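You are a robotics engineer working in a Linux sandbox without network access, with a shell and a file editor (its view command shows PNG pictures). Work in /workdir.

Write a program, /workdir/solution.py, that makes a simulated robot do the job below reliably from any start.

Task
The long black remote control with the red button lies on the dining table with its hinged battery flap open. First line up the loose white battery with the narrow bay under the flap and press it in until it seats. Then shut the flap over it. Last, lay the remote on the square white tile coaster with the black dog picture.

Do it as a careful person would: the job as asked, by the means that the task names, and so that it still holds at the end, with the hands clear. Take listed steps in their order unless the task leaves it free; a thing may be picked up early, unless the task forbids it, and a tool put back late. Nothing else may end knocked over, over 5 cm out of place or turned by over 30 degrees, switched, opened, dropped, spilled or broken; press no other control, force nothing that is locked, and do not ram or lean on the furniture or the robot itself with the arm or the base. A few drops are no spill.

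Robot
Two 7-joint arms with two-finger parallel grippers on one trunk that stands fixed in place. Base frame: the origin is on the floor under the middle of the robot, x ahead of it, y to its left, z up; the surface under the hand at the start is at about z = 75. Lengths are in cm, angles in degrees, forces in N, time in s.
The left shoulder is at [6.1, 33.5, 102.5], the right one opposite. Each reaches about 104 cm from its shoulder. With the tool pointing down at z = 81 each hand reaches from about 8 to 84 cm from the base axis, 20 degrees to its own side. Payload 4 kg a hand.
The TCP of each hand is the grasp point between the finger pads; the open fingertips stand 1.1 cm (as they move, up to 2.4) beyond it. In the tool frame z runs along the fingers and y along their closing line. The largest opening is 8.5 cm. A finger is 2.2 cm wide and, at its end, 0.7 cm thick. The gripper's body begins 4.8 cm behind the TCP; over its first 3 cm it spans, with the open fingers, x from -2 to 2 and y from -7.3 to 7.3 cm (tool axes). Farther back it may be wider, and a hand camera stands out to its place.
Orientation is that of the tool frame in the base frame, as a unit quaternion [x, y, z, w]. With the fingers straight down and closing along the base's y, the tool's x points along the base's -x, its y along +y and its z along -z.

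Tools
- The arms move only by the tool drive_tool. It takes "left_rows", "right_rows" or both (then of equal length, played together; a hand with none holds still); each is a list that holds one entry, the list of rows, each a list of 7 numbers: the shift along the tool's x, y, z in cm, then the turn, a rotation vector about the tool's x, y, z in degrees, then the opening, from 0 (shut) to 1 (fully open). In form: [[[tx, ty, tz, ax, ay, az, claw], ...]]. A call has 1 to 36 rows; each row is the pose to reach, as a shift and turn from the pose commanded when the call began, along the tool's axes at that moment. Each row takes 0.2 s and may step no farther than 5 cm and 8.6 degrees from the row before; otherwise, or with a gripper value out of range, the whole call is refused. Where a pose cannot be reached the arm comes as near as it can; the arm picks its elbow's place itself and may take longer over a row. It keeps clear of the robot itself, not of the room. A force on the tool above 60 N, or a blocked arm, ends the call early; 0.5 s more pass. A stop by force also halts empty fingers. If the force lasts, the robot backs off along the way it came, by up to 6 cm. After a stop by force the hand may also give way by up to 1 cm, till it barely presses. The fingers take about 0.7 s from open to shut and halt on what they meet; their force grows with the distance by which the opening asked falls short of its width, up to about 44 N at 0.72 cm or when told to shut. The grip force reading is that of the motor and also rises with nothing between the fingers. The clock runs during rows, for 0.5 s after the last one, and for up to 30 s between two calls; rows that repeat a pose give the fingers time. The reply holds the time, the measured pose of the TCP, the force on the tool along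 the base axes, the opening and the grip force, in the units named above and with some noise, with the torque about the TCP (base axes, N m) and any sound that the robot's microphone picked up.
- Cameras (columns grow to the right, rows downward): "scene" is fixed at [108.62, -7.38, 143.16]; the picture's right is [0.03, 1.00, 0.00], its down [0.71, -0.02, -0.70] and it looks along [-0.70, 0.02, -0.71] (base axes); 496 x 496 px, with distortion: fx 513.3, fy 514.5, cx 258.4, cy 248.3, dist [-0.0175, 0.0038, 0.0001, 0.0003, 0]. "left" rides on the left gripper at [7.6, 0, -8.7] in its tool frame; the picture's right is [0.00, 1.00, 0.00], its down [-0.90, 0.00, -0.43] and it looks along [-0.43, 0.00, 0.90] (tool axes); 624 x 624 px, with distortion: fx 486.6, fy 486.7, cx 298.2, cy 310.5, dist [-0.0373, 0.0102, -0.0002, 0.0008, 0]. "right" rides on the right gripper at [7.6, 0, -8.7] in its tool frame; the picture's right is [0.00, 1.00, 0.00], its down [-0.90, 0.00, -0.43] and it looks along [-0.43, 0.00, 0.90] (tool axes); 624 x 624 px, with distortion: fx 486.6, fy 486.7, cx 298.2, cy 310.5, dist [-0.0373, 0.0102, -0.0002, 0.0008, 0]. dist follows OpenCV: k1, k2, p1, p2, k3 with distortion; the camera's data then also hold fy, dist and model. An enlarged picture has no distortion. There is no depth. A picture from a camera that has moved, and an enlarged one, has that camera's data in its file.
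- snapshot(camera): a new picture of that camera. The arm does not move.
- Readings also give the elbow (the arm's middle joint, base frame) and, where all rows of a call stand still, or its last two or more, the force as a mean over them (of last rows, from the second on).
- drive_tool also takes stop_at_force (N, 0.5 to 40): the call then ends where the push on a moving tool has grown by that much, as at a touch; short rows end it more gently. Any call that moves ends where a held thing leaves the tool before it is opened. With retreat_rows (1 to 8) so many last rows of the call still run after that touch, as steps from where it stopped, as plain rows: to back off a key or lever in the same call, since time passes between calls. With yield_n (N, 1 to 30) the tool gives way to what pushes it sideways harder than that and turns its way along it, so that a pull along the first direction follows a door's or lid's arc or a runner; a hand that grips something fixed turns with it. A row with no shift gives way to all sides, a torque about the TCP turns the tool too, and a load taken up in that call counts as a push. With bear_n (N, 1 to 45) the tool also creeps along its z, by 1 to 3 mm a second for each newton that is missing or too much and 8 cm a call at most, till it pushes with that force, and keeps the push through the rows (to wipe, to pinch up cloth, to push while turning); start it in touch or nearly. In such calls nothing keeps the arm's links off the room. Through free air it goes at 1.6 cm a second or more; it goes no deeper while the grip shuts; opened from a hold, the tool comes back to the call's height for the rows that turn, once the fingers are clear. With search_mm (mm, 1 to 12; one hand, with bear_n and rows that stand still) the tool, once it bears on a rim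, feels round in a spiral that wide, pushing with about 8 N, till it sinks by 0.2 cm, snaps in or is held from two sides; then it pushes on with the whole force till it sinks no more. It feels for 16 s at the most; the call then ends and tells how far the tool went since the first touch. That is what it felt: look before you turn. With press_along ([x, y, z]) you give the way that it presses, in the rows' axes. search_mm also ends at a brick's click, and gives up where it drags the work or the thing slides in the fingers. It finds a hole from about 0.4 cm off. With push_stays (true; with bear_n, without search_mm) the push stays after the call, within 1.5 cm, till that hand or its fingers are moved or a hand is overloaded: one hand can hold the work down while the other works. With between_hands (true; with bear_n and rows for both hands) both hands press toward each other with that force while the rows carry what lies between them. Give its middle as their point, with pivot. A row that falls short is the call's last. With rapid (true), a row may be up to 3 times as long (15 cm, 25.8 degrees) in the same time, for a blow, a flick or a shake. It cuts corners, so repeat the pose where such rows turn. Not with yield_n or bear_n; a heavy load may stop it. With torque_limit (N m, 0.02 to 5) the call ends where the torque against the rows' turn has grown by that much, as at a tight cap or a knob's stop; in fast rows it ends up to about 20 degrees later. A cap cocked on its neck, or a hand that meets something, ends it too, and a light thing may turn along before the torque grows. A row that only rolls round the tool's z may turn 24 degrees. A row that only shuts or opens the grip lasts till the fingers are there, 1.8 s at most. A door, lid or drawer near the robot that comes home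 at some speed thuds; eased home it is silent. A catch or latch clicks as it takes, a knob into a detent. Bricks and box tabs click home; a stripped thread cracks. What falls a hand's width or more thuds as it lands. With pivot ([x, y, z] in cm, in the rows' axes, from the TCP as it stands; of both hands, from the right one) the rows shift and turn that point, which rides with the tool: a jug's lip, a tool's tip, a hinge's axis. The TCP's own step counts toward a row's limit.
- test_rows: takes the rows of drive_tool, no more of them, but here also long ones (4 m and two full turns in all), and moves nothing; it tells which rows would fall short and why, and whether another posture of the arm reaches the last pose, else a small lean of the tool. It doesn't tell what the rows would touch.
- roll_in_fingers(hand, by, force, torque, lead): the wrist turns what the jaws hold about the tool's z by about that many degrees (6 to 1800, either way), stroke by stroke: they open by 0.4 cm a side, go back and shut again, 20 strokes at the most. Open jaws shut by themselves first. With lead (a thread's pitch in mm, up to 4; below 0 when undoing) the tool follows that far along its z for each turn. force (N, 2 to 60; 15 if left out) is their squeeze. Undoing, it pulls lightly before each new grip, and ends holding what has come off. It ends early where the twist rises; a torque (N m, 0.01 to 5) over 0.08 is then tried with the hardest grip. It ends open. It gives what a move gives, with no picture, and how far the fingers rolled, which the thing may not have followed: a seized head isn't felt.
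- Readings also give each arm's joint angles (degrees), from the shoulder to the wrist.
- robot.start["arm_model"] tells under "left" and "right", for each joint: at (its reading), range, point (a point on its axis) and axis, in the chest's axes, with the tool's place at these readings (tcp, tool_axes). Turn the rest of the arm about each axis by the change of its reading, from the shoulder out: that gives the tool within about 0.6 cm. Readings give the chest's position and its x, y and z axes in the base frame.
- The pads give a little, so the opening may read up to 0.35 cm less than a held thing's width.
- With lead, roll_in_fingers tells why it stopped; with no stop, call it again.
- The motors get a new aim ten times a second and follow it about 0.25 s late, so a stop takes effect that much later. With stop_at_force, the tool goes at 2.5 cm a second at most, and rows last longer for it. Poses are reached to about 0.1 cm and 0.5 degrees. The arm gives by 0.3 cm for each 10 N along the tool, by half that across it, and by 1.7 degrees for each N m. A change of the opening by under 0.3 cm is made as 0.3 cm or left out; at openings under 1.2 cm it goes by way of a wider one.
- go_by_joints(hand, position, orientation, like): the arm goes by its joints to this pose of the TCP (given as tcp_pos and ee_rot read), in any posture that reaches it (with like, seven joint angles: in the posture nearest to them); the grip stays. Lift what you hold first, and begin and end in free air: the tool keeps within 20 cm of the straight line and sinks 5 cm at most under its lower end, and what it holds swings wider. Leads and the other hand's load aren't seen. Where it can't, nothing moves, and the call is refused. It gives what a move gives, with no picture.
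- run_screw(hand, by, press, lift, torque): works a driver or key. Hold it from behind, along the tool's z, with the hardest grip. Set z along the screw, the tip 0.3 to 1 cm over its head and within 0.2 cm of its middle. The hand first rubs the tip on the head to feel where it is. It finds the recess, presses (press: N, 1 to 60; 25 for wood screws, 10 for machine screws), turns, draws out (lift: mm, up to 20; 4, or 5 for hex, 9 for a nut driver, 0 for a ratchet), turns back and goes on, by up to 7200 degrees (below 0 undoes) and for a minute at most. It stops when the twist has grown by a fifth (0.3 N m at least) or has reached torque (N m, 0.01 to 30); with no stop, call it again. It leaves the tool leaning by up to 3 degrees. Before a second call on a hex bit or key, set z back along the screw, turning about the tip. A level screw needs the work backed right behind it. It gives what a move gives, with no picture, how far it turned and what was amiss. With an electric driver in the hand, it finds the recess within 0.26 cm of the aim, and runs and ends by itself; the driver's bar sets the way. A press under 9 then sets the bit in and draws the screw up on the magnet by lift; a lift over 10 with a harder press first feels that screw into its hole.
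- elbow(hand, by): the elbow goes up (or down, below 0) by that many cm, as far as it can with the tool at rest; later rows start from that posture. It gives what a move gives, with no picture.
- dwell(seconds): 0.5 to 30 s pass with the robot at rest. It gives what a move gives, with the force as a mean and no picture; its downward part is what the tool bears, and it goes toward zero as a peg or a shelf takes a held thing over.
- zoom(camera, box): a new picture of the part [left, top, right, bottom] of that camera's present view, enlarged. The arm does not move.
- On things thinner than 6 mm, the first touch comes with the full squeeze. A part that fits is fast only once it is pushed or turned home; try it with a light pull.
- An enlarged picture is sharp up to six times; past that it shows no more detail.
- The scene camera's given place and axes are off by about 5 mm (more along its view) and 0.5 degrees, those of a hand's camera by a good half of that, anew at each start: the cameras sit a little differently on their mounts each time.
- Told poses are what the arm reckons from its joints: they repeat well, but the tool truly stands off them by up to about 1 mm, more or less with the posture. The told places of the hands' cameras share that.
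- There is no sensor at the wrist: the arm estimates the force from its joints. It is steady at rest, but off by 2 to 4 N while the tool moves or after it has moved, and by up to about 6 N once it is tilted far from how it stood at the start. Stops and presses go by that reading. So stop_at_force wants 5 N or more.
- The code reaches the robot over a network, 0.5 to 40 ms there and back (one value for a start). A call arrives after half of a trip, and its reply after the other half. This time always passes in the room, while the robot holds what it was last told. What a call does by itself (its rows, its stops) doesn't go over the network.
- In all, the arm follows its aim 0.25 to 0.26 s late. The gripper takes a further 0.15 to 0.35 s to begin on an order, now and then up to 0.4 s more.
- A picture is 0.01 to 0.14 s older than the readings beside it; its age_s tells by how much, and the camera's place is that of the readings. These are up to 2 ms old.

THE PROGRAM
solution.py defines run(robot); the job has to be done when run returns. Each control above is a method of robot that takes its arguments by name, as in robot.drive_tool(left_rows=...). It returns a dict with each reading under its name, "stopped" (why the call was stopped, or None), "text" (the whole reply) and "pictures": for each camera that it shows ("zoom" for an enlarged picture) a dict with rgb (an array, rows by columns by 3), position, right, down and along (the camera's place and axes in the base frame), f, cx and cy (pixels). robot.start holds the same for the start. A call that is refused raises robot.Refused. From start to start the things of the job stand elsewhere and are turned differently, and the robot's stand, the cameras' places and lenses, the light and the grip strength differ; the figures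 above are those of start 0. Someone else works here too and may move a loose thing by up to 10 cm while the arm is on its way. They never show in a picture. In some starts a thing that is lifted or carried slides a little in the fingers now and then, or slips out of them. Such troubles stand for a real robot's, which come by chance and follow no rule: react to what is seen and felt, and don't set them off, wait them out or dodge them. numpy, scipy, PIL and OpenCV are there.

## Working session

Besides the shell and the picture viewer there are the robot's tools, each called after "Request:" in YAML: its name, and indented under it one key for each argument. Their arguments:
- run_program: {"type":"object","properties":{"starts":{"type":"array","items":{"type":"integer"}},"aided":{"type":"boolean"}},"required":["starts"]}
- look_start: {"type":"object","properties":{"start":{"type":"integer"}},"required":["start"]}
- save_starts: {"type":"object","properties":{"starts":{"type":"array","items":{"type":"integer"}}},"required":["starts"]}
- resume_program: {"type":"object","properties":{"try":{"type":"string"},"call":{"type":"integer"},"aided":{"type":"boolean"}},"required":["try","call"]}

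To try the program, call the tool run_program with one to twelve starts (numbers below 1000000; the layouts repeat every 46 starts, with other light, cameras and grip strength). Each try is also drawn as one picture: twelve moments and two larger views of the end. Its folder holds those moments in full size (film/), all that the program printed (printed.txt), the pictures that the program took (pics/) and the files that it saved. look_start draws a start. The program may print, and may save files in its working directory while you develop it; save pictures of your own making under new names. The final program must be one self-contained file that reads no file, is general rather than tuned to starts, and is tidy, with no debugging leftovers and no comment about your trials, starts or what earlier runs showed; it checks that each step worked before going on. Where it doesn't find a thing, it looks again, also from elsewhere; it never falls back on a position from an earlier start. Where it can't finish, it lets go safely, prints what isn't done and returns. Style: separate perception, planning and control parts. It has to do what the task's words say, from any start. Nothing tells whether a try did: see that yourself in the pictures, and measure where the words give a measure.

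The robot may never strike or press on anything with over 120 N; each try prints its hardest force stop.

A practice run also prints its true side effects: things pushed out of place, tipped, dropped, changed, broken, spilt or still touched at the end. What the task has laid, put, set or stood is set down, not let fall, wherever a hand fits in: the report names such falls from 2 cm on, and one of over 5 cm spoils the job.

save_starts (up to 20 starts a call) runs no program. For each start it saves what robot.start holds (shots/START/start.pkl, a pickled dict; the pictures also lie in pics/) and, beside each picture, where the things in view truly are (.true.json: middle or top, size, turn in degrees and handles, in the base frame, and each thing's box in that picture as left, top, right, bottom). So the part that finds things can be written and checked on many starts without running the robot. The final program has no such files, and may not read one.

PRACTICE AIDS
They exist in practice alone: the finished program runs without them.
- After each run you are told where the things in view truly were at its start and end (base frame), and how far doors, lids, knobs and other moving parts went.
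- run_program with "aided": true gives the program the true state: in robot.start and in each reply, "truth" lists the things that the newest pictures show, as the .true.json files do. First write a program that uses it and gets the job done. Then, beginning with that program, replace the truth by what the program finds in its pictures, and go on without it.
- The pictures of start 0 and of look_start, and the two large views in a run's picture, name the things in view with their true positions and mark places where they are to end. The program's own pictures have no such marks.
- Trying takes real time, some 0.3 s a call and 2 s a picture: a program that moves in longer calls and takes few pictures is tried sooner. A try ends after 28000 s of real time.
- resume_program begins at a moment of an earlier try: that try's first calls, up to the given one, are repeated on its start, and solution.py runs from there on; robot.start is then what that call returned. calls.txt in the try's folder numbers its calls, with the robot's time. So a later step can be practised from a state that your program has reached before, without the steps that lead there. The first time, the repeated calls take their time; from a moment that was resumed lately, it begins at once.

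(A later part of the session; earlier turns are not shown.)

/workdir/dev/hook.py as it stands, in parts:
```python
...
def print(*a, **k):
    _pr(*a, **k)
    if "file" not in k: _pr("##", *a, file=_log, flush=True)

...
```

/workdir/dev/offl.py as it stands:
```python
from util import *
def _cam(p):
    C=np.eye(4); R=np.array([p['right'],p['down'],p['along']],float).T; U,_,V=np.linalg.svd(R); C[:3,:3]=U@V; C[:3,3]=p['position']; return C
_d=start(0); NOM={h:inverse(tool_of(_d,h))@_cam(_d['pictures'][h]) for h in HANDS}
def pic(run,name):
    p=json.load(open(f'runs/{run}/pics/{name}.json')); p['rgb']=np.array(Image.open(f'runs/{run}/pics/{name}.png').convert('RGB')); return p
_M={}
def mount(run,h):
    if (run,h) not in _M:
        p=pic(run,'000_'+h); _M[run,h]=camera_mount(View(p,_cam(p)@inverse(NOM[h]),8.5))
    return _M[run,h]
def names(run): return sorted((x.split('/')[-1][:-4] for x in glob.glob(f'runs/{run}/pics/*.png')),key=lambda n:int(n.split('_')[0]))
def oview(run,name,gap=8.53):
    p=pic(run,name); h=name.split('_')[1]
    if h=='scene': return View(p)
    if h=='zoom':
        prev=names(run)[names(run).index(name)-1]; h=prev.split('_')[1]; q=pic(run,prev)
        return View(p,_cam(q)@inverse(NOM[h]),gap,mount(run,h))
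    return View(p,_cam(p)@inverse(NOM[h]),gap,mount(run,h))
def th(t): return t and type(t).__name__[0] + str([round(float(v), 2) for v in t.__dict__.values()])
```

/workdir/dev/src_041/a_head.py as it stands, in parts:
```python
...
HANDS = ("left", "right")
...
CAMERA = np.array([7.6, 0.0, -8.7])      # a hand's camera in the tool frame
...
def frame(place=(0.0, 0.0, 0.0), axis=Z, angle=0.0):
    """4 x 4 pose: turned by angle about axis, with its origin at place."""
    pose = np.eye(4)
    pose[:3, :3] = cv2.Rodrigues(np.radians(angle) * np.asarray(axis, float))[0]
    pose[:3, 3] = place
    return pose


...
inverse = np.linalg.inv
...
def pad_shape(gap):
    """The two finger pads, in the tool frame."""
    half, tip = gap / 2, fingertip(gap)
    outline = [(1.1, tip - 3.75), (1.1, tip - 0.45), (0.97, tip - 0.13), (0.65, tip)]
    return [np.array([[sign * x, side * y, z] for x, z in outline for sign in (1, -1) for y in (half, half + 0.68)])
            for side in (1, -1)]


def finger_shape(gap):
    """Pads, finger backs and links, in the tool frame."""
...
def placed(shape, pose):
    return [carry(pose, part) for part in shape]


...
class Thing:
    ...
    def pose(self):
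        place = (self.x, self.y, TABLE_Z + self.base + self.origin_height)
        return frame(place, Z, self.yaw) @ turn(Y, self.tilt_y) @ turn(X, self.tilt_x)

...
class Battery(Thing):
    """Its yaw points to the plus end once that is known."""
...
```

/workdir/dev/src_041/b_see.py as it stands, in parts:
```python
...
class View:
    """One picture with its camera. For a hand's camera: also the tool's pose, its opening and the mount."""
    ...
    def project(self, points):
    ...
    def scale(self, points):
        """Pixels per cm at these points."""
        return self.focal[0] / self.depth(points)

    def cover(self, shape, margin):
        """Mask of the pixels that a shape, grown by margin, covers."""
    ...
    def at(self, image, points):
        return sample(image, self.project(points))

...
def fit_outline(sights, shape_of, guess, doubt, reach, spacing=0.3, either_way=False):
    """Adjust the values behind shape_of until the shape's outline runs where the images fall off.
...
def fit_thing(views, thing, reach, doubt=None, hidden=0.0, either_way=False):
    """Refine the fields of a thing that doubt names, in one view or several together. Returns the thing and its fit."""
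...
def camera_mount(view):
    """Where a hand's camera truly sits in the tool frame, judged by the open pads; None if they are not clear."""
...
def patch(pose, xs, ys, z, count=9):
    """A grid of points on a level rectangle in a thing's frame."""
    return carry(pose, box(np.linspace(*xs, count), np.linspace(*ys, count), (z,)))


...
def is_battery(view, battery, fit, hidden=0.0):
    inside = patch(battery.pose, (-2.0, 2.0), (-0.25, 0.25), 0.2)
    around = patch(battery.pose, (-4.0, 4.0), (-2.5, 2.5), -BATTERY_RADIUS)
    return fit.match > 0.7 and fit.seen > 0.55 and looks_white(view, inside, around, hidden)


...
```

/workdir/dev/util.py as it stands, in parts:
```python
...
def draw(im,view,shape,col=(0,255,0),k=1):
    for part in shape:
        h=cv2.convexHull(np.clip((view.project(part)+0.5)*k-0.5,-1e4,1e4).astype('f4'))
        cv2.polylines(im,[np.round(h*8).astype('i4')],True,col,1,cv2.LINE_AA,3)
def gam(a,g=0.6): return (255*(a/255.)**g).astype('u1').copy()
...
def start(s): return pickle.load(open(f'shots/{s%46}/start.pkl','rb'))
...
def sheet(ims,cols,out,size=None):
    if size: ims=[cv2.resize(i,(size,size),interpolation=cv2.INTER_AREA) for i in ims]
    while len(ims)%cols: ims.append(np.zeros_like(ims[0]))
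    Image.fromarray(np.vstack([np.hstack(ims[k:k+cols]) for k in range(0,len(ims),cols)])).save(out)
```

```bash
cd /workdir; cat dev/util.py; ls runs/042_start162/pics/*.png | xargs -n1 basename | tr '\n' ' '; sed -n 60,100p runs/042_start162/calls.txt | cut -c1-200
```

```text
import sys; sys.path.insert(0,'dev')
from sol import *
import pickle, json, time, glob
from PIL import Image
def draw(im,view,shape,col=(0,255,0),k=1):
    for part in shape:
        h=cv2.convexHull(np.clip((view.project(part)+0.5)*k-0.5,-1e4,1e4).astype('f4'))
        cv2.polylines(im,[np.round(h*8).astype('i4')],True,col,1,cv2.LINE_AA,3)
def gam(a,g=0.6): return (255*(a/255.)**g).astype('u1').copy()
def tool_of(d,h):
    T=np.eye(4); T[:3,:3]=Rotation.from_quat(d[h+'_ee_rot']).as_matrix(); T[:3,3]=d[h+'_tcp_pos']; return T
def tool_p(p):
    T=np.eye(4); T[:3,:3]=p['R']; T[:3,3]=p['tcp']; return T
def start(s): return pickle.load(open(f'shots/{s%46}/start.pkl','rb'))
def true_things(s):
    th={}
    for c in ['scene','left','right']:
        for t in json.load(open(f'shots/{s%46}/pics/000_{c}.true.json'))['things']: th[t['name']]=t
    r,b,c=th['remote control'],th['battery'],th['tile coaster']
    return Remote(*r["centre"][:2],r["yaw"]),Battery(*b['centre'][:2],b['yaw']),Coaster(*c['centre'][:2],c['yaw'])
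def start_mount(s,h):
    d=start(s); return camera_mount(View(d['pictures'][h],tool_of(d,h),d[h+'_finger_gap']))
def start_views(s):
    d=start(s)
    return [View(d['pictures'][h],tool_of(d,h),8.5,start_mount(s,h)) for h in HANDS]+[View(d['pictures']['scene'])]
def survey_views(s):
    out=[]
    for h in HANDS:
        p=pickle.load(open(f'runs/012_start{s}/survey_{h}.pkl','rb'))
        out.append(View(p,tool_p(p),p['gap'],camera_mount(View(p,tool_p(p),p['gap']))))
    return out+[View(pickle.load(open(f'runs/012_start{s}/survey_scene.pkl','rb')))]
SS=[2,3,5,8,9,11,12,17,22,25,27,29]
def vload(run,n):
    p,t,g,m=pickle.load(open(f'runs/{run}/v{n:03d}.pkl','rb')); return View(p,t,g,m)
def sheet(ims,cols,out,size=None):
    if size: ims=[cv2.resize(i,(size,size),interpolation=cv2.INTER_AREA) for i in ims]
    while len(ims)%cols: ims.append(np.zeros_like(ims[0]))
    Image.fromarray(np.vstack([np.hstack(ims[k:k+cols]) for k in range(0,len(ims),cols)])).save(out)
000_left.png 000_right.png 000_scene.png 004_right.png 008_right.png 012_left.png 016_left.png 017_scene.png 023_left.png 024_zoom.png 035_right.png 037_right.png 054_right.png 058_right.png 062_left.png 066_left.png 067_scene.png 072_left.png 075_left.png 079_left.png 083_right.png 086_right.png 087_scene.png 092_left.png 094_left.png 099_left.png 101_left.png 103_left.png 106_left.png 109_right.png 111_right.png 114_right.png 116_right.png 117_scene.png 122_left.png 125_left.png 127_left.png 129_left.png 132_left.png 135_right.png 137_right.png 139_right.png 142_right.png 143_scene.png 146_left.png 150_left.png 152_left.png 154_left.png 156_left.png 160_right.png 162_right.png 164_right.png 166_right.png 167_scene.png 171_left.png 175_left.png 177_left.png 179_left.png 181_left.png 185_right.png 187_right.png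 189_right.png 191_right.png 192_scene.png 197_left.png 200_left.png 202_left.png 204_left.png 206_left.png 210_right.png 212_right.png 214_right.png 216_right.png 217_scene.png 221_left.png 225_left.png 227_left.png 229_left.png 231_left.png 234_right.png 236_right.png 239_right.png 241_right.png 242_scene.png 245_left.png 248_left.png 250_left.png 252_left.png 255_left.png 258_right.png 260_right.png 262_right.png 264_right.png 265_scene.png 269_left.png 272_left.png 275_left.png 277_left.png 279_left.png 282_right.png 284_right.png 286_right.png 288_right.png 289_scene.png 293_left.png 296_left.png 298_left.png 301_left.png 303_left.png 306_right.png 308_right.png 310_right.png 312_right.png 313_scene.png 317_left.png 320_left.png 322_left.png 324_left.png 327_left.png 330_right.png 332_right.png 334_right.png 336_right.png 337_scene.png 341_left.png 344_left.png 346_left.png 348_left.png 351_left.png 354_right.png 356_right.png 358_right.png 360_right.png 361_scene.png 365_left.png 368_left.png 370_left.png 372_left.png 374_left.png 378_right.png 380_right.png 382_right.png 384_right.png 385_scene.png 389_left.png 392_left.png 394_left.png 396_left.png 398_left.png 402_right.png 404_right.png 406_right.png 408_right.png 409_scene.png 413_left.png 415_left.png 426_left.png 429_left.png 432_right.png 435_right.png 436_scene.png 440_left.png 442_left.png 452_left.png 456_left.png 459_right.png 462_right.png 463_scene.png 467_left.png 470_left.png 473_left.png 476_right.png 479_right.png 480_scene.png 484_left.png 487_left.png 489_left.png 491_left.png 493_left.png 496_right.png 498_right.png 500_right.png 502_right.png 503_scene.png 507_left.png 510_left.png 512_left.png 514_left.png 516_left.png 519_right.png 521_right.png 523_right.png 525_right.png 526_scene.png 529_left.png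 532_left.png 534_left.png 536_left.png 538_left.png 541_right.png 543_right.png 545_right.png 547_right.png 548_scene.png 552_left.png 555_left.png 557_left.png 559_left.png 561_left.png 564_right.png 566_right.png 568_right.png 570_right.png 571_scene.png 575_left.png 578_left.png 580_left.png 582_left.png 584_left.png 587_right.png 589_right.png 591_right.png 593_right.png 594_scene.png 598_left.png 601_left.png 603_left.png 605_left.png 607_left.png 610_right.png 612_right.png 614_right.png 616_right.png 617_scene.png 620_left.png 623_left.png 625_left.png 627_left.png 629_left.png 632_right.png 634_right.png 636_right.png 638_right.png 639_scene.png 643_left.png 646_left.png 648_left.png 650_left.png 652_left.png 655_right.png 657_right.png 659_right.png 661_right.png 662_scene.png 666_left.png 669_left.png 671_left.png 673_left.png 675_left.png 678_right.png 680_right.png 682_right.png 684_right.png 685_scene.png 689_left.png 692_left.png 694_left.png 696_left.png 698_left.png 701_right.png 703_right.png 705_right.png 707_right.png 708_scene.png 712_left.png 715_left.png 717_left.png 719_left.png 721_left.png 724_right.png 726_right.png 728_right.png 730_right.png 731_scene.png 735_left.png 60 141.2 s snapshot
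61 146.5 s drive_tool
62 147.8 s drive_tool
63 147.9 s snapshot
64 153.2 s drive_tool
65 154.7 s drive_tool
66 154.7 s snapshot
67 154.8 s snapshot
68 159.1 s test_rows
69 165.2 s drive_tool
70 166.8 s drive_tool
71 166.8 s snapshot
72 168.9 s drive_tool
73 168.9 s snapshot
74 172.5 s drive_tool
75 174.0 s drive_tool
76 176.8 s drive_tool
77 176.8 s snapshot
78 179.1 s drive_tool
79 179.1 s snapshot
80 181.8 s drive_tool
81 181.9 s snapshot
82 187.0 s drive_tool
83 187.0 s snapshot
84 192.3 s drive_tool
85 193.7 s drive_tool
86 193.7 s snapshot
87 196.0 s drive_tool
88 196.0 s snapshot
89 198.7 s drive_tool
90 198.8 s snapshot
91 203.9 s drive_tool
92 203.9 s snapshot
93 203.9 s snapshot
94 211.7 s test_rows
95 218.0 s drive_tool
96 219.7 s drive_tool
97 219.7 s snapshot
98 221.2 s drive_tool
99 223.8 s drive_tool
100 223.8 s snapshot
```

View /workdir/runs/042_start162/pics/075_left.png

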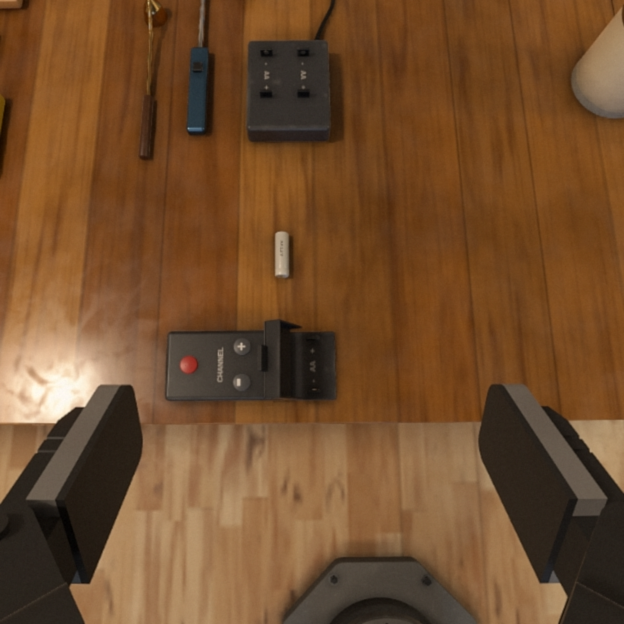

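```bash
cd /workdir; cat > dev/t_k.py <<'EOF'
from offl import *
run='042_start162'
ims=[gam(pic(run,n)['rgb'],0.8) for n in ['023_left','024_zoom','072_left','092_left','094_left','122_left']]
sheet(ims,3,'/tmp/a.png',520)
EOF
PYTHONPATH=dev:$PYTHONPATH python3 dev/t_k.py
```

```text
(no output)
```

View /tmp/a.png

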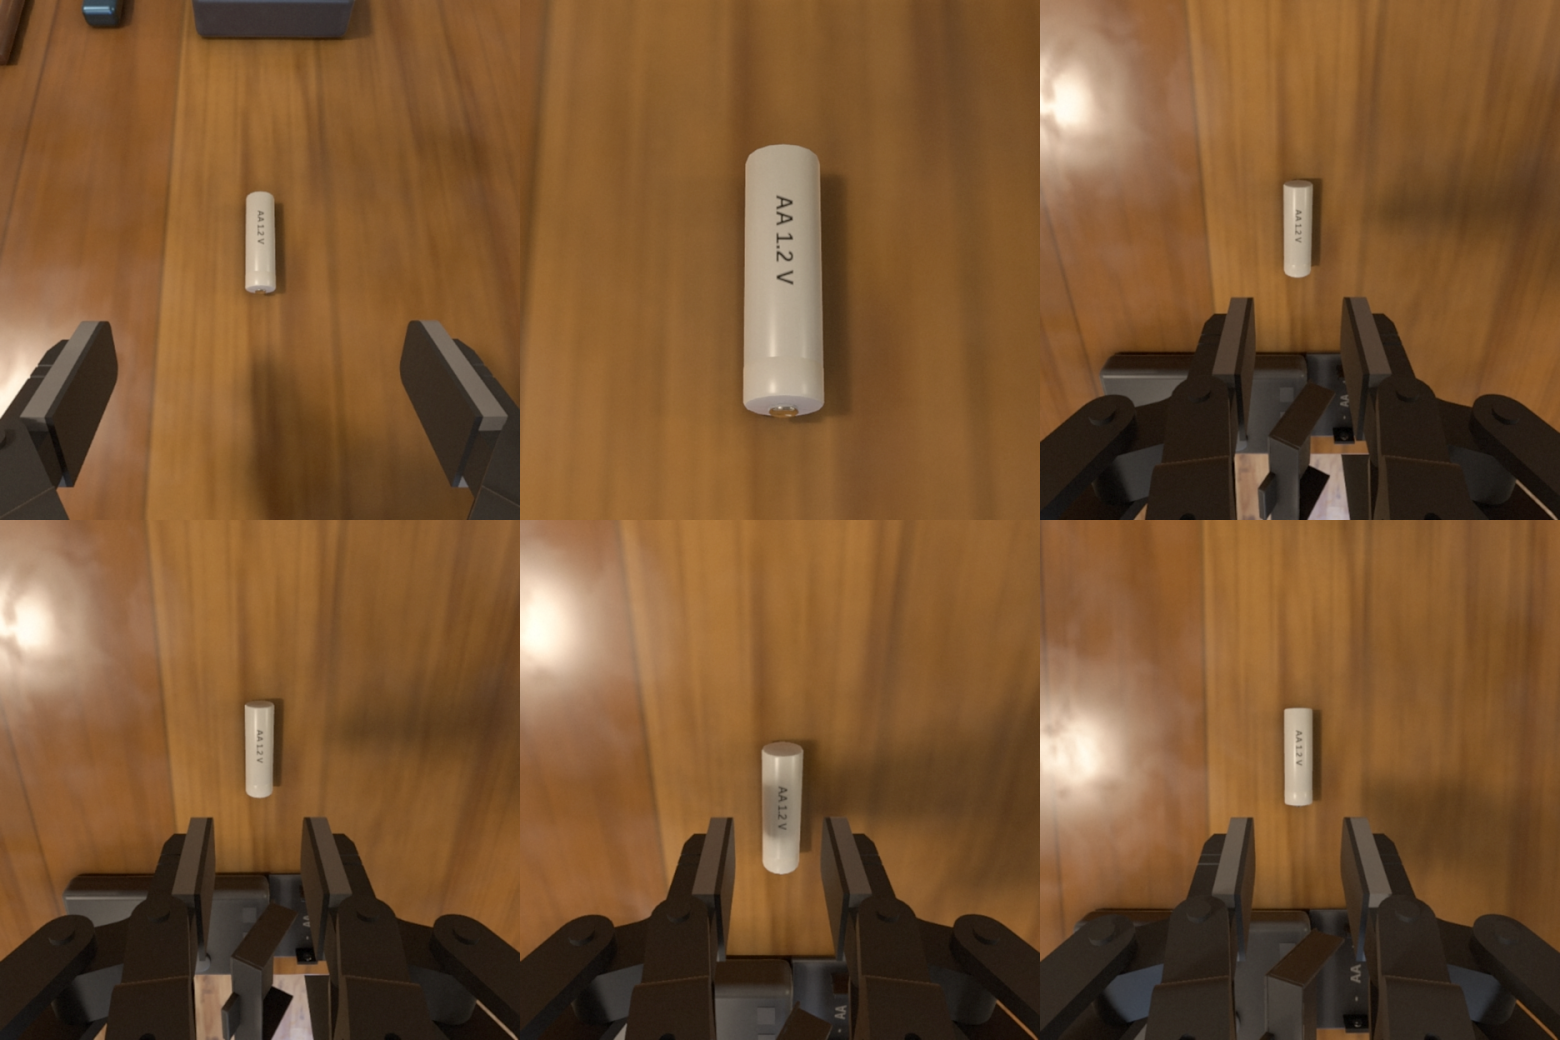

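```bash
cd /workdir; cat > dev/t_k.py <<'EOF'
from offl import *
run='042_start162'
b=Battery(73.1,20.0,0.0)
for n,g in [('024_zoom',8.53),('072_left',2.8),('092_left',2.8),('094_left',2.8),('122_left',2.8),('146_left',2.8),('171_left',2.8)]:
    v=oview(run,n,g)
    best=max((fit_thing([v],replace(b,yaw=y),1.2) for y in range(0,180,15)),key=lambda e:e[1].match)
    f,fit=best
    inside = patch(f.pose, (-2.0, 2.0), (-0.25, 0.25), 0.2)
    print(n,th(f),round(fit.match,2),round(fit.seen,2),'centre warmth',v.at(v.warmth,f.pose[:3,3]).round(2),'median',np.median(v.at(v.warmth,inside)).round(2),'table',np.round(v.table_tint,2),is_battery(v,f,fit))
EOF
PYTHONPATH=dev:$PYTHONPATH python3 dev/t_k.py
```

```text
024_zoom B[73.24, 20.1, 0.11, 0.0, 0.0, 0.0] 0.67 1.0 centre warmth 0.25 median 0.26 table [1.19 0.44] False
072_left B[73.11, 20.13, 0.62, 0.0, 0.0, 0.0] 0.65 1.0 centre warmth 0.28 median 0.26 table [1.21 0.47] False
092_left B[73.13, 20.15, 0.47, 0.0, 0.0, 0.0] 0.65 1.0 centre warmth 0.28 median 0.26 table [1.2  0.47] False
094_left B[73.19, 20.14, 179.64, 0.0, 0.0, 0.0] 0.54 1.0 centre warmth 0.32 median 0.28 table [1.18 0.45] False
122_left B[73.34, 20.13, -0.26, 0.0, 0.0, 0.0] 0.52 1.0 centre warmth 0.27 median 0.26 table [1.19 0.46] False
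146_left B[72.65, 19.99, 179.36, 0.0, 0.0, 0.0] 0.51 1.0 centre warmth 0.24 median 0.26 table [1.23 0.46] False
171_left B[73.33, 20.12, 0.02, 0.0, 0.0, 0.0] 0.52 1.0 centre warmth 0.28 median 0.26 table [1.19 0.46] False
```

```bash
cd /workdir; cat > dev/t_k.py <<'EOF'
from offl import *
run='042_start162'
b=Battery(73.1,20.0,0.0)
ims=[]
for n,g in [('024_zoom',8.53),('072_left',2.8),('092_left',2.8),('094_left',2.8),('122_left',2.8),('146_left',2.8)]:
    v=oview(run,n,g)
    f,fit=fit_thing([v],b,1.2)
    c=v.project(f.pose[:3,3]); r=int(3.4*v.scale(f.pose[:3,3]))
    k=4
    im=cv2.resize(gam(v.rgb,0.8),None,fx=k,fy=k,interpolation=cv2.INTER_CUBIC); draw(im,v,f.shape,k=k)
    x,y=(c*k).astype(int); r*=k
    ims.append(im[max(y-r,0):y+r,max(x-r,0):x+r])
    print(n,th(f),fit.match)
sheet(ims,3,'/tmp/a.png',520)
print(mount(run,'left'),mount(run,'right'),CAMERA)
EOF
PYTHONPATH=dev:$PYTHONPATH python3 dev/t_k.py; grep -n "BATTERY" src/a_head.py
```

```text
024_zoom B[73.24, 20.1, 0.05, 0.0, 0.0, 0.0] 0.6686951208643805
072_left B[73.11, 20.12, 0.43, 0.0, 0.0, 0.0] 0.6505875988437819
092_left B[73.13, 20.14, 0.3, 0.0, 0.0, 0.0] 0.6548165139886338
094_left B[73.27, 20.14, 0.25, 0.0, 0.0, 0.0] 0.5403252893108392
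122_left B[73.34, 20.13, -0.39, 0.0, 0.0, 0.0] 0.5170747080390449
146_left B[72.73, 19.99, -0.44, 0.0, 0.0, 0.0] 0.5055318650992304
[ 7.81861978 -0.57450336 -9.1119158 ] [ 7.32527408 -0.19456301 -8.92564325] [ 7.6  0.  -8.7]
39:BATTERY_RADIUS = 0.7
40:BATTERY_LENGTH = 4.9
132:BATTERY_SHAPE = [cylinder(BATTERY_RADIUS + 0.01, (-BATTERY_LENGTH / 2, BATTERY_LENGTH / 2 - NUB_LENGTH))]
229:    size, parts, origin_height = (BATTERY_LENGTH, 2 * BATTERY_RADIUS), BATTERY_SHAPE, BATTERY_RADIUS
```

View /tmp/a.png

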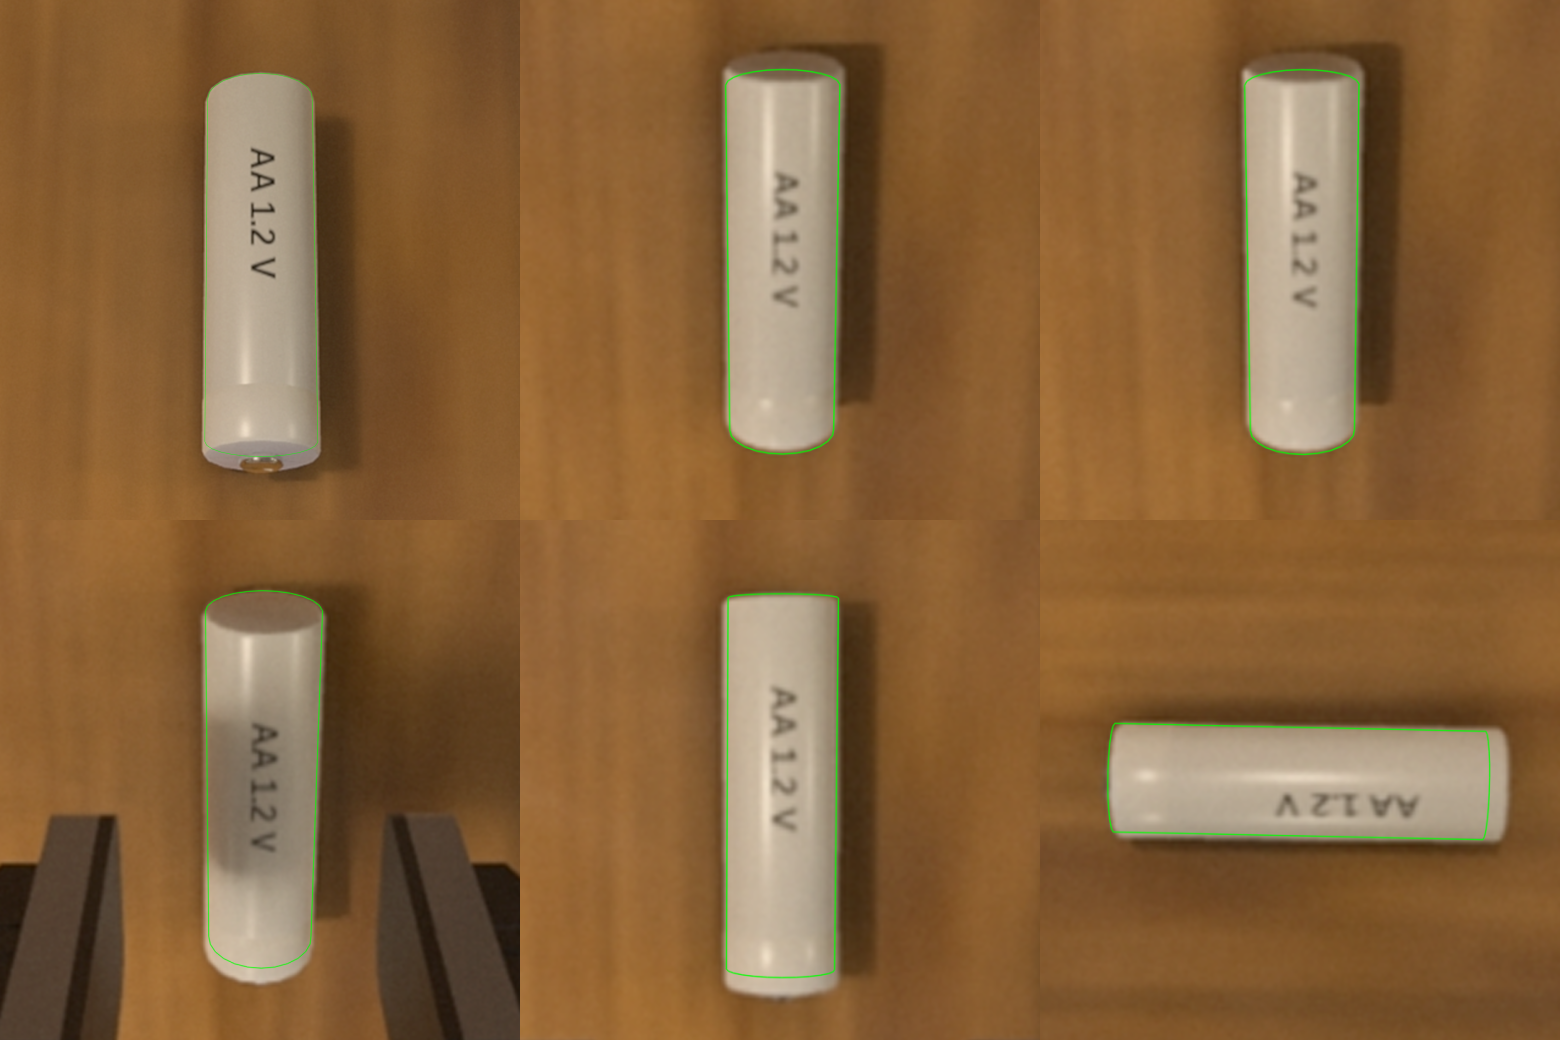

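```bash
cd /workdir; cat > dev/t_k.py <<'EOF'
from offl import *
import collections
sz=collections.Counter()
for s in range(46):
    for c in ['scene','left','right']:
        for t in json.load(open(f'shots/{s}/pics/000_{c}.true.json'))['things']:
            if t['name']=='battery': sz[tuple(t['size'])]+=1; 
print(sz)
run='042_start162'
p=pic(run,'000_left'); print({k:v for k,v in p.items() if k!='rgb'})
print({k:v for k,v in start(24)['pictures']['left'].items() if k!='rgb'})
print(NOM['left'])
ims=[]
for n in ['000_left','012_left','016_left','023_left','062_left','066_left']:
    p=pic(run,n); T=_cam(p)@inverse(NOM['left']) if False else None
    from offl import _cam
    T=_cam(p)@inverse(NOM['left'])
    v=View(p,T,8.5); m=camera_mount(v); print(n,m)
    v=View(p,T,8.5,m)
    im=gam(v.rgb); k=2; im=cv2.resize(im,None,fx=k,fy=k,interpolation=cv2.INTER_CUBIC); draw(im,v,placed(pad_shape(8.5),T),k=k)
    ims.append(np.hstack([im[700:1248,:400],im[700:1248,-400:]]))
sheet(ims[:4],2,'/tmp/a.png')
EOF
PYTHONPATH=dev:$PYTHONPATH python3 dev/t_k.py
```

```text
Counter({(4.9, 1.4, 1.4): 138})
{'position': [44.76, 14.44, 109.13], 'right': [0.0002, 1.0, -0.0014], 'down': [0.9029, 0.0005, 0.4299], 'along': [0.4299, -0.0013, -0.9029], 'f': 486.6, 'cx': 298.2, 'cy': 310.5, 'fy': 486.7, 'dist': [-0.0373, 0.0102, -0.0002, 0.0008, 0], 'model': 'radial', 'age_s': 0.032}
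{'position': array([ 44.31,  15.66, 105.74]), 'right': array([ 0.0013,  1.    , -0.0011]), 'down': array([ 9.017e-01, -7.000e-04,  4.324e-01]), 'along': array([ 0.4324, -0.0015, -0.9017]), 'f': 486.6, 'cx': 298.2, 'cy': 310.5, 'fy': 486.7, 'dist': array([-0.0373,  0.0102, -0.0002,  0.0008,  0.    ]), 'model': 'radial', 'age_s': 0.035}
[[ 3.71846100e-04 -9.03015728e-01 -4.29607329e-01  7.74000000e+00]
 [ 9.99999641e-01  8.76022420e-06  8.47134864e-04 -2.00000000e-02]
 [-7.61212649e-04 -4.29607490e-01  9.03015407e-01 -8.59000000e+00]
 [ 0.00000000e+00  0.00000000e+00  0.00000000e+00  1.00000000e+00]]
000_left [ 7.81861978 -0.57450336 -9.1119158 ]
012_left [ 7.37927111 -0.3133254  -8.50701115]
016_left [ 7.38520621 -0.31224088 -8.4946295 ]
023_left [ 7.38249102 -0.31116972 -8.50830972]
062_left [ 7.37954739 -0.31394342 -8.50418178]
066_left [ 7.38780354 -0.3113867  -8.50416585]
```

View /tmp/a.png

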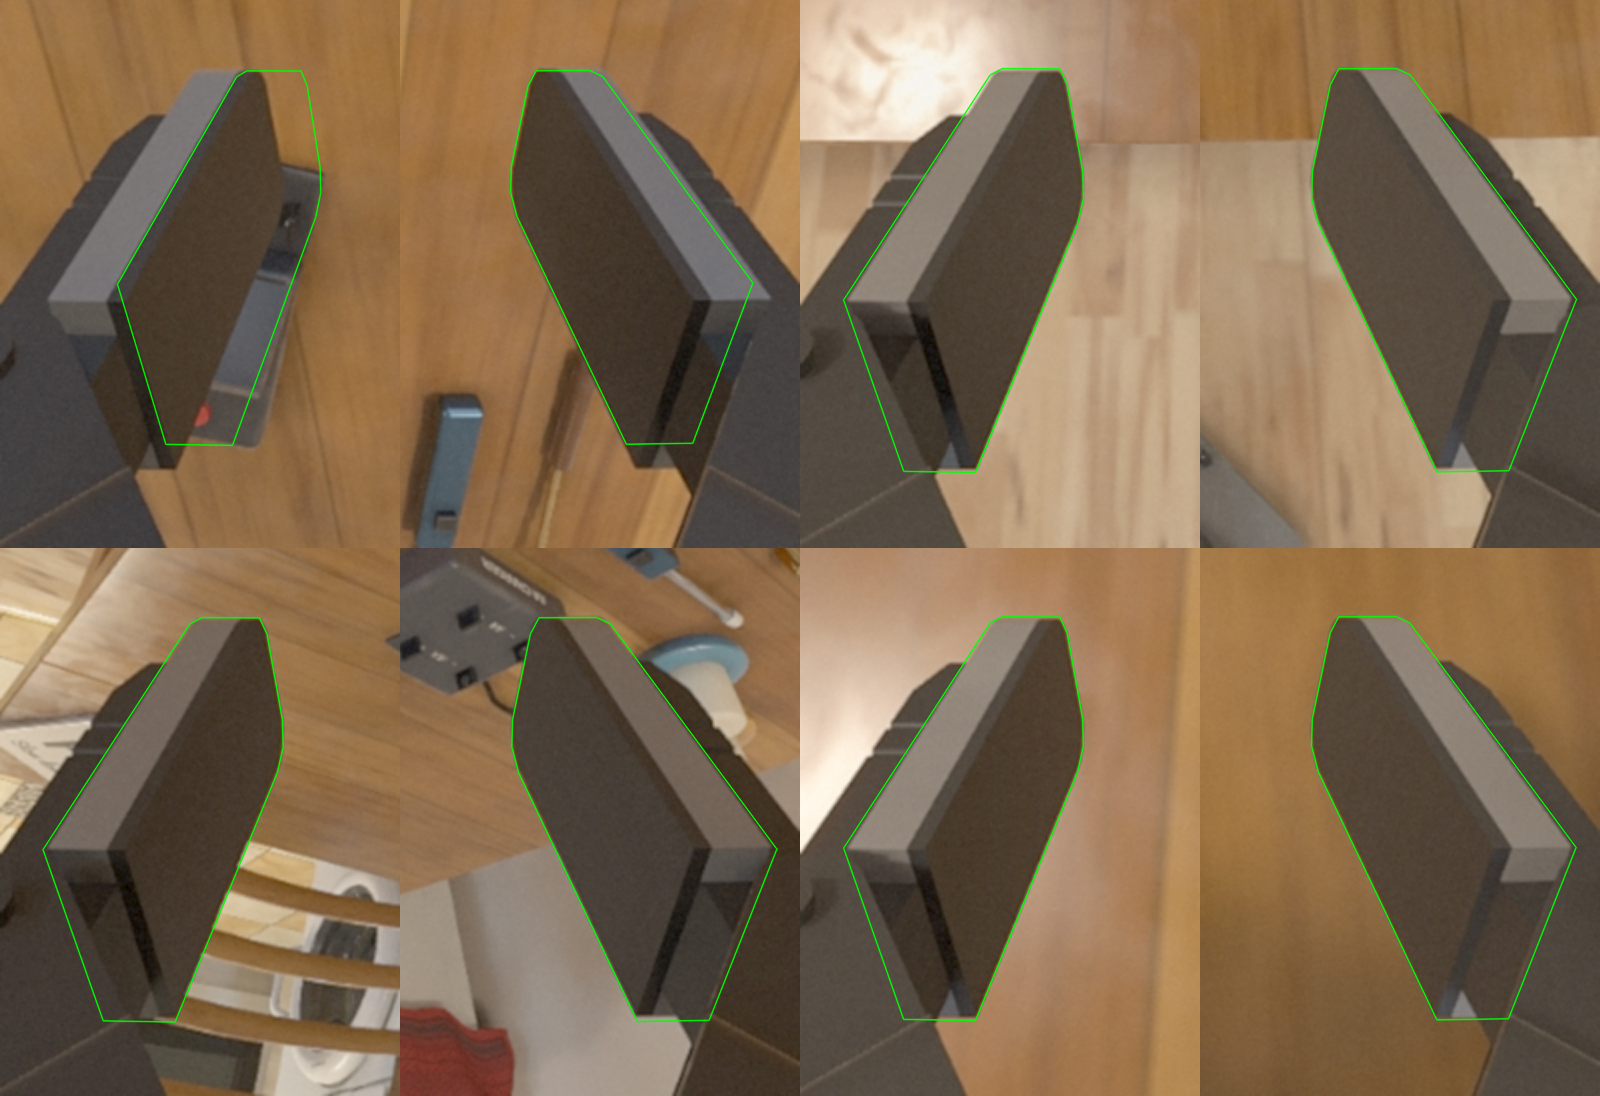

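```bash
cd /workdir; cat > dev/t_l.py <<'EOF'
from offl import *
from offl import _cam
def est(p,h):
    view=View(p,_cam(p)@inverse(NOM[h]),8.5)
    view.hidden = view.cover(placed(finger_shape(view.gap)[2:], view.tool), margin=0.1)
    light = cv2.GaussianBlur(view.rgb[..., 0].astype(np.float32), (0, 0), 0.9)
    fit = fit_outline([(view, -2 * light / light.mean(), view.hidden)],
                      lambda off: placed(pad_shape(view.gap), view.tool @ frame(-off)),
                      np.zeros(3), (0.5, 0.5, 0.5), 0.8, spacing=0.08)
    return fit.values,fit.match
res={}
for d in sorted(glob.glob('runs/0[234][0-9]_start1*')):
    run=d.split('/')[1]
    if int(run.split('start')[1])<100: continue
    for h in HANDS:
        ns=[n for n in names(run) if n.endswith(h)][:3]
        E=[est(pic(run,n),h) for n in ns]
        med=np.median([e for e,m in E],axis=0)
        res[run,h]=E
        dev=[np.linalg.norm(e-med) for e,m in E]
        if max(dev)>0.05 or min(m for e,m in E)<0.7: print(run,h,np.round(dev,2),np.round([m for e,m in E],2),med.round(2),flush=True)
pickle.dump(res,open('/tmp/mounts.pkl','wb'))
M=np.array([[m for e,m in E] for E in res.values() if len(E)==3]); print(len(M),np.percentile(M,[0,2,10,50,90,100],axis=0).round(2))
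print(np.abs([np.median([e for e,m in E],axis=0) for E in res.values()]).max(axis=0))
EOF
PYTHONPATH=dev:$PYTHONPATH python3 dev/t_l.py
```

```text
022_start100 left [0. 0. 0.] [0.7  0.77 0.7 ] [-0.55  0.16  0.79]
022_start101 left [0.   0.   0.02] [0.74 0.67 0.68] [-0.01 -0.07 -0.27]
022_start101 right [0.01 0.01 0.01] [0.66 0.54 0.53] [ 0.25  0.02 -0.5 ]
022_start102 left [0.02 0.   0.01] [0.54 0.68 0.72] [-0.1  -0.01 -0.69]
022_start103 left [0.01 0.   0.01] [0.68 0.91 0.96] [ 0.32  0.21 -0.17]
022_start106 left [0.   0.04 0.28] [0.6  0.59 0.45] [-0.2  -0.5  -0.38]
022_start107 left [0.01 0.01 0.  ] [0.79 0.66 0.71] [ 0.27  0.08 -0.54]
022_start107 right [0. 0. 0.] [0.71 0.69 0.92] [-0.09 -0.05  0.23]
022_start108 right [0.01 0.   0.  ] [0.61 0.68 0.67] [-0.59 -0.27  0.67]
022_start110 right [0.01 0.   0.  ] [0.49 0.98 0.98] [-0.04 -0.12 -0.08]
023_start113 left [0.02 0.01 0.  ] [0.53 0.56 0.55] [-0.22  0.01 -0.68]
023_start115 left [0.03 0.   0.01] [0.49 0.75 0.62] [-0.31  0.39  0.17]
023_start115 right [0.74 0.   0.01] [0.47 0.97 0.83] [-0.17  0.14  0.51]
023_start116 right [0.54 0.   0.01] [0.44 0.73 0.69] [-0.51  0.23  0.36]
023_start117 left [0.01 0.   0.  ] [0.7  0.94 0.82] [-0.33 -0.11  0.48]
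023_start117 right [0. 0. 0.] [0.63 0.75 0.72] [-0.5   0.16  0.54]
023_start118 right [0.67 0.   0.01] [0.42 0.95 0.91] [ 0.08  0.17 -0.08]
023_start119 left [0.01 0.02 0.02] [0.79 0.8  0.7 ] [-0.12 -0.03 -0.45]
023_start119 right [0.01 0.   0.01] [0.52 0.95 0.96] [-0.03 -0.   -0.07]
023_start121 right [0.67 0.01 0.  ] [0.6  0.91 0.9 ] [-0.15  0.41 -0.02]
023_start150 right [0.01 0.   0.01] [0.82 0.9  0.66] [-0.08 -0.33 -0.16]
023_start152 left [0.02 0.   0.  ] [0.6  0.95 0.92] [-0.36  0.07  0.42]
025_start115 left [0.03 0.   0.01] [0.49 0.75 0.64] [-0.31  0.39  0.18]
025_start115 right [0.73 0.   0.  ] [0.47 0.98 0.87] [-0.16  0.14  0.51]
025_start121 right [0.67 0.   0.  ] [0.6  0.9  0.93] [-0.15  0.41 -0.02]
numpy/_core/fromnumeric.py:3860: RuntimeWarning: Mean of empty slice.
  return _methods._mean(a, axis=axis, dtype=dtype,
numpy/_core/_methods.py:144: RuntimeWarning: invalid value encountered in scalar divide
  ret = ret.dtype.type(ret / rcount)
Traceback (most recent call last):
  File "/workdir/dev/t_l.py", line 21, in <module>
    if max(dev)>0.05 or min(m for e,m in E)<0.7: print(run,h,np.round(dev,2),np.round([m for e,m in E],2),med.round(2),flush=True)
       ~~~^^^^^
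ValueError: max() iterable argument is empty
```

```bash
cd /workdir; sed -i "s/if int(run.split('start')\[1\])<100: continue/if int(run.split('start')[1])<100 or int(run[:3]) not in (22,23,39,40,41,42): continue/; s/\[:3\]$/[:4]/; s/if len(E)==3/if len(E)==4/; s/if max(dev)>0.05 or min(m for e,m in E)<0.7/if max(dev)>0.05/" dev/t_l.py; PYTHONPATH=dev:$PYTHONPATH python3 dev/t_l.py
```

```text
022_start106 left [0.   0.03 0.28 0.  ] [0.6  0.59 0.45 0.61] [-0.2  -0.5  -0.39]
023_start115 right [0.74 0.   0.01 0.  ] [0.47 0.97 0.83 0.98] [-0.17  0.14  0.51]
023_start116 right [0.54 0.   0.01 0.  ] [0.44 0.73 0.69 0.72] [-0.51  0.23  0.36]
023_start118 right [0.67 0.   0.   0.  ] [0.42 0.95 0.91 0.84] [ 0.08  0.18 -0.08]
023_start121 right [0.67 0.01 0.   0.01] [0.6  0.91 0.9  0.74] [-0.15  0.41 -0.01]
039_start127 right [0.66 0.01 0.   0.01] [0.42 0.96 0.99 0.88] [ 0.14 -0.03 -0.2 ]
040_start138 left [0.01 0.07 0.03 0.01] [0.77 0.66 0.8  0.86] [ 0.4   0.2  -0.44]
040_start141 right [0.   0.   0.   0.64] [0.98 0.98 0.98 0.13] [-0.1   0.34  0.21]
040_start144 left [0.01 0.01 0.01 0.09] [0.83 0.73 0.72 0.64] [-0.42 -0.2   0.16]
041_start154 left [0.17 0.   0.   0.  ] [0.58 0.95 0.94 0.98] [-0.08  0.19  0.58]
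042_start162 left [0.79 0.   0.01 0.  ] [0.74 0.72 0.66 0.7 ] [-0.36 -0.29  0.08]
042_start167 right [0.7  0.01 0.01 0.01] [0.62 0.73 0.85 0.72] [-0.19  0.35 -0.23]
042_start169 left [0.06 0.   0.   0.  ] [0.66 0.76 0.66 0.71] [-0.13 -0.07 -0.54]
144 [[0.42 0.54 0.45 0.13]
 [0.45 0.6  0.58 0.56]
 [0.62 0.72 0.69 0.63]
 [0.8  0.93 0.89 0.86]
 [0.94 0.98 0.97 0.98]
 [0.99 0.99 0.99 0.99]]
[0.58483085 0.50081493 0.85239836]
```

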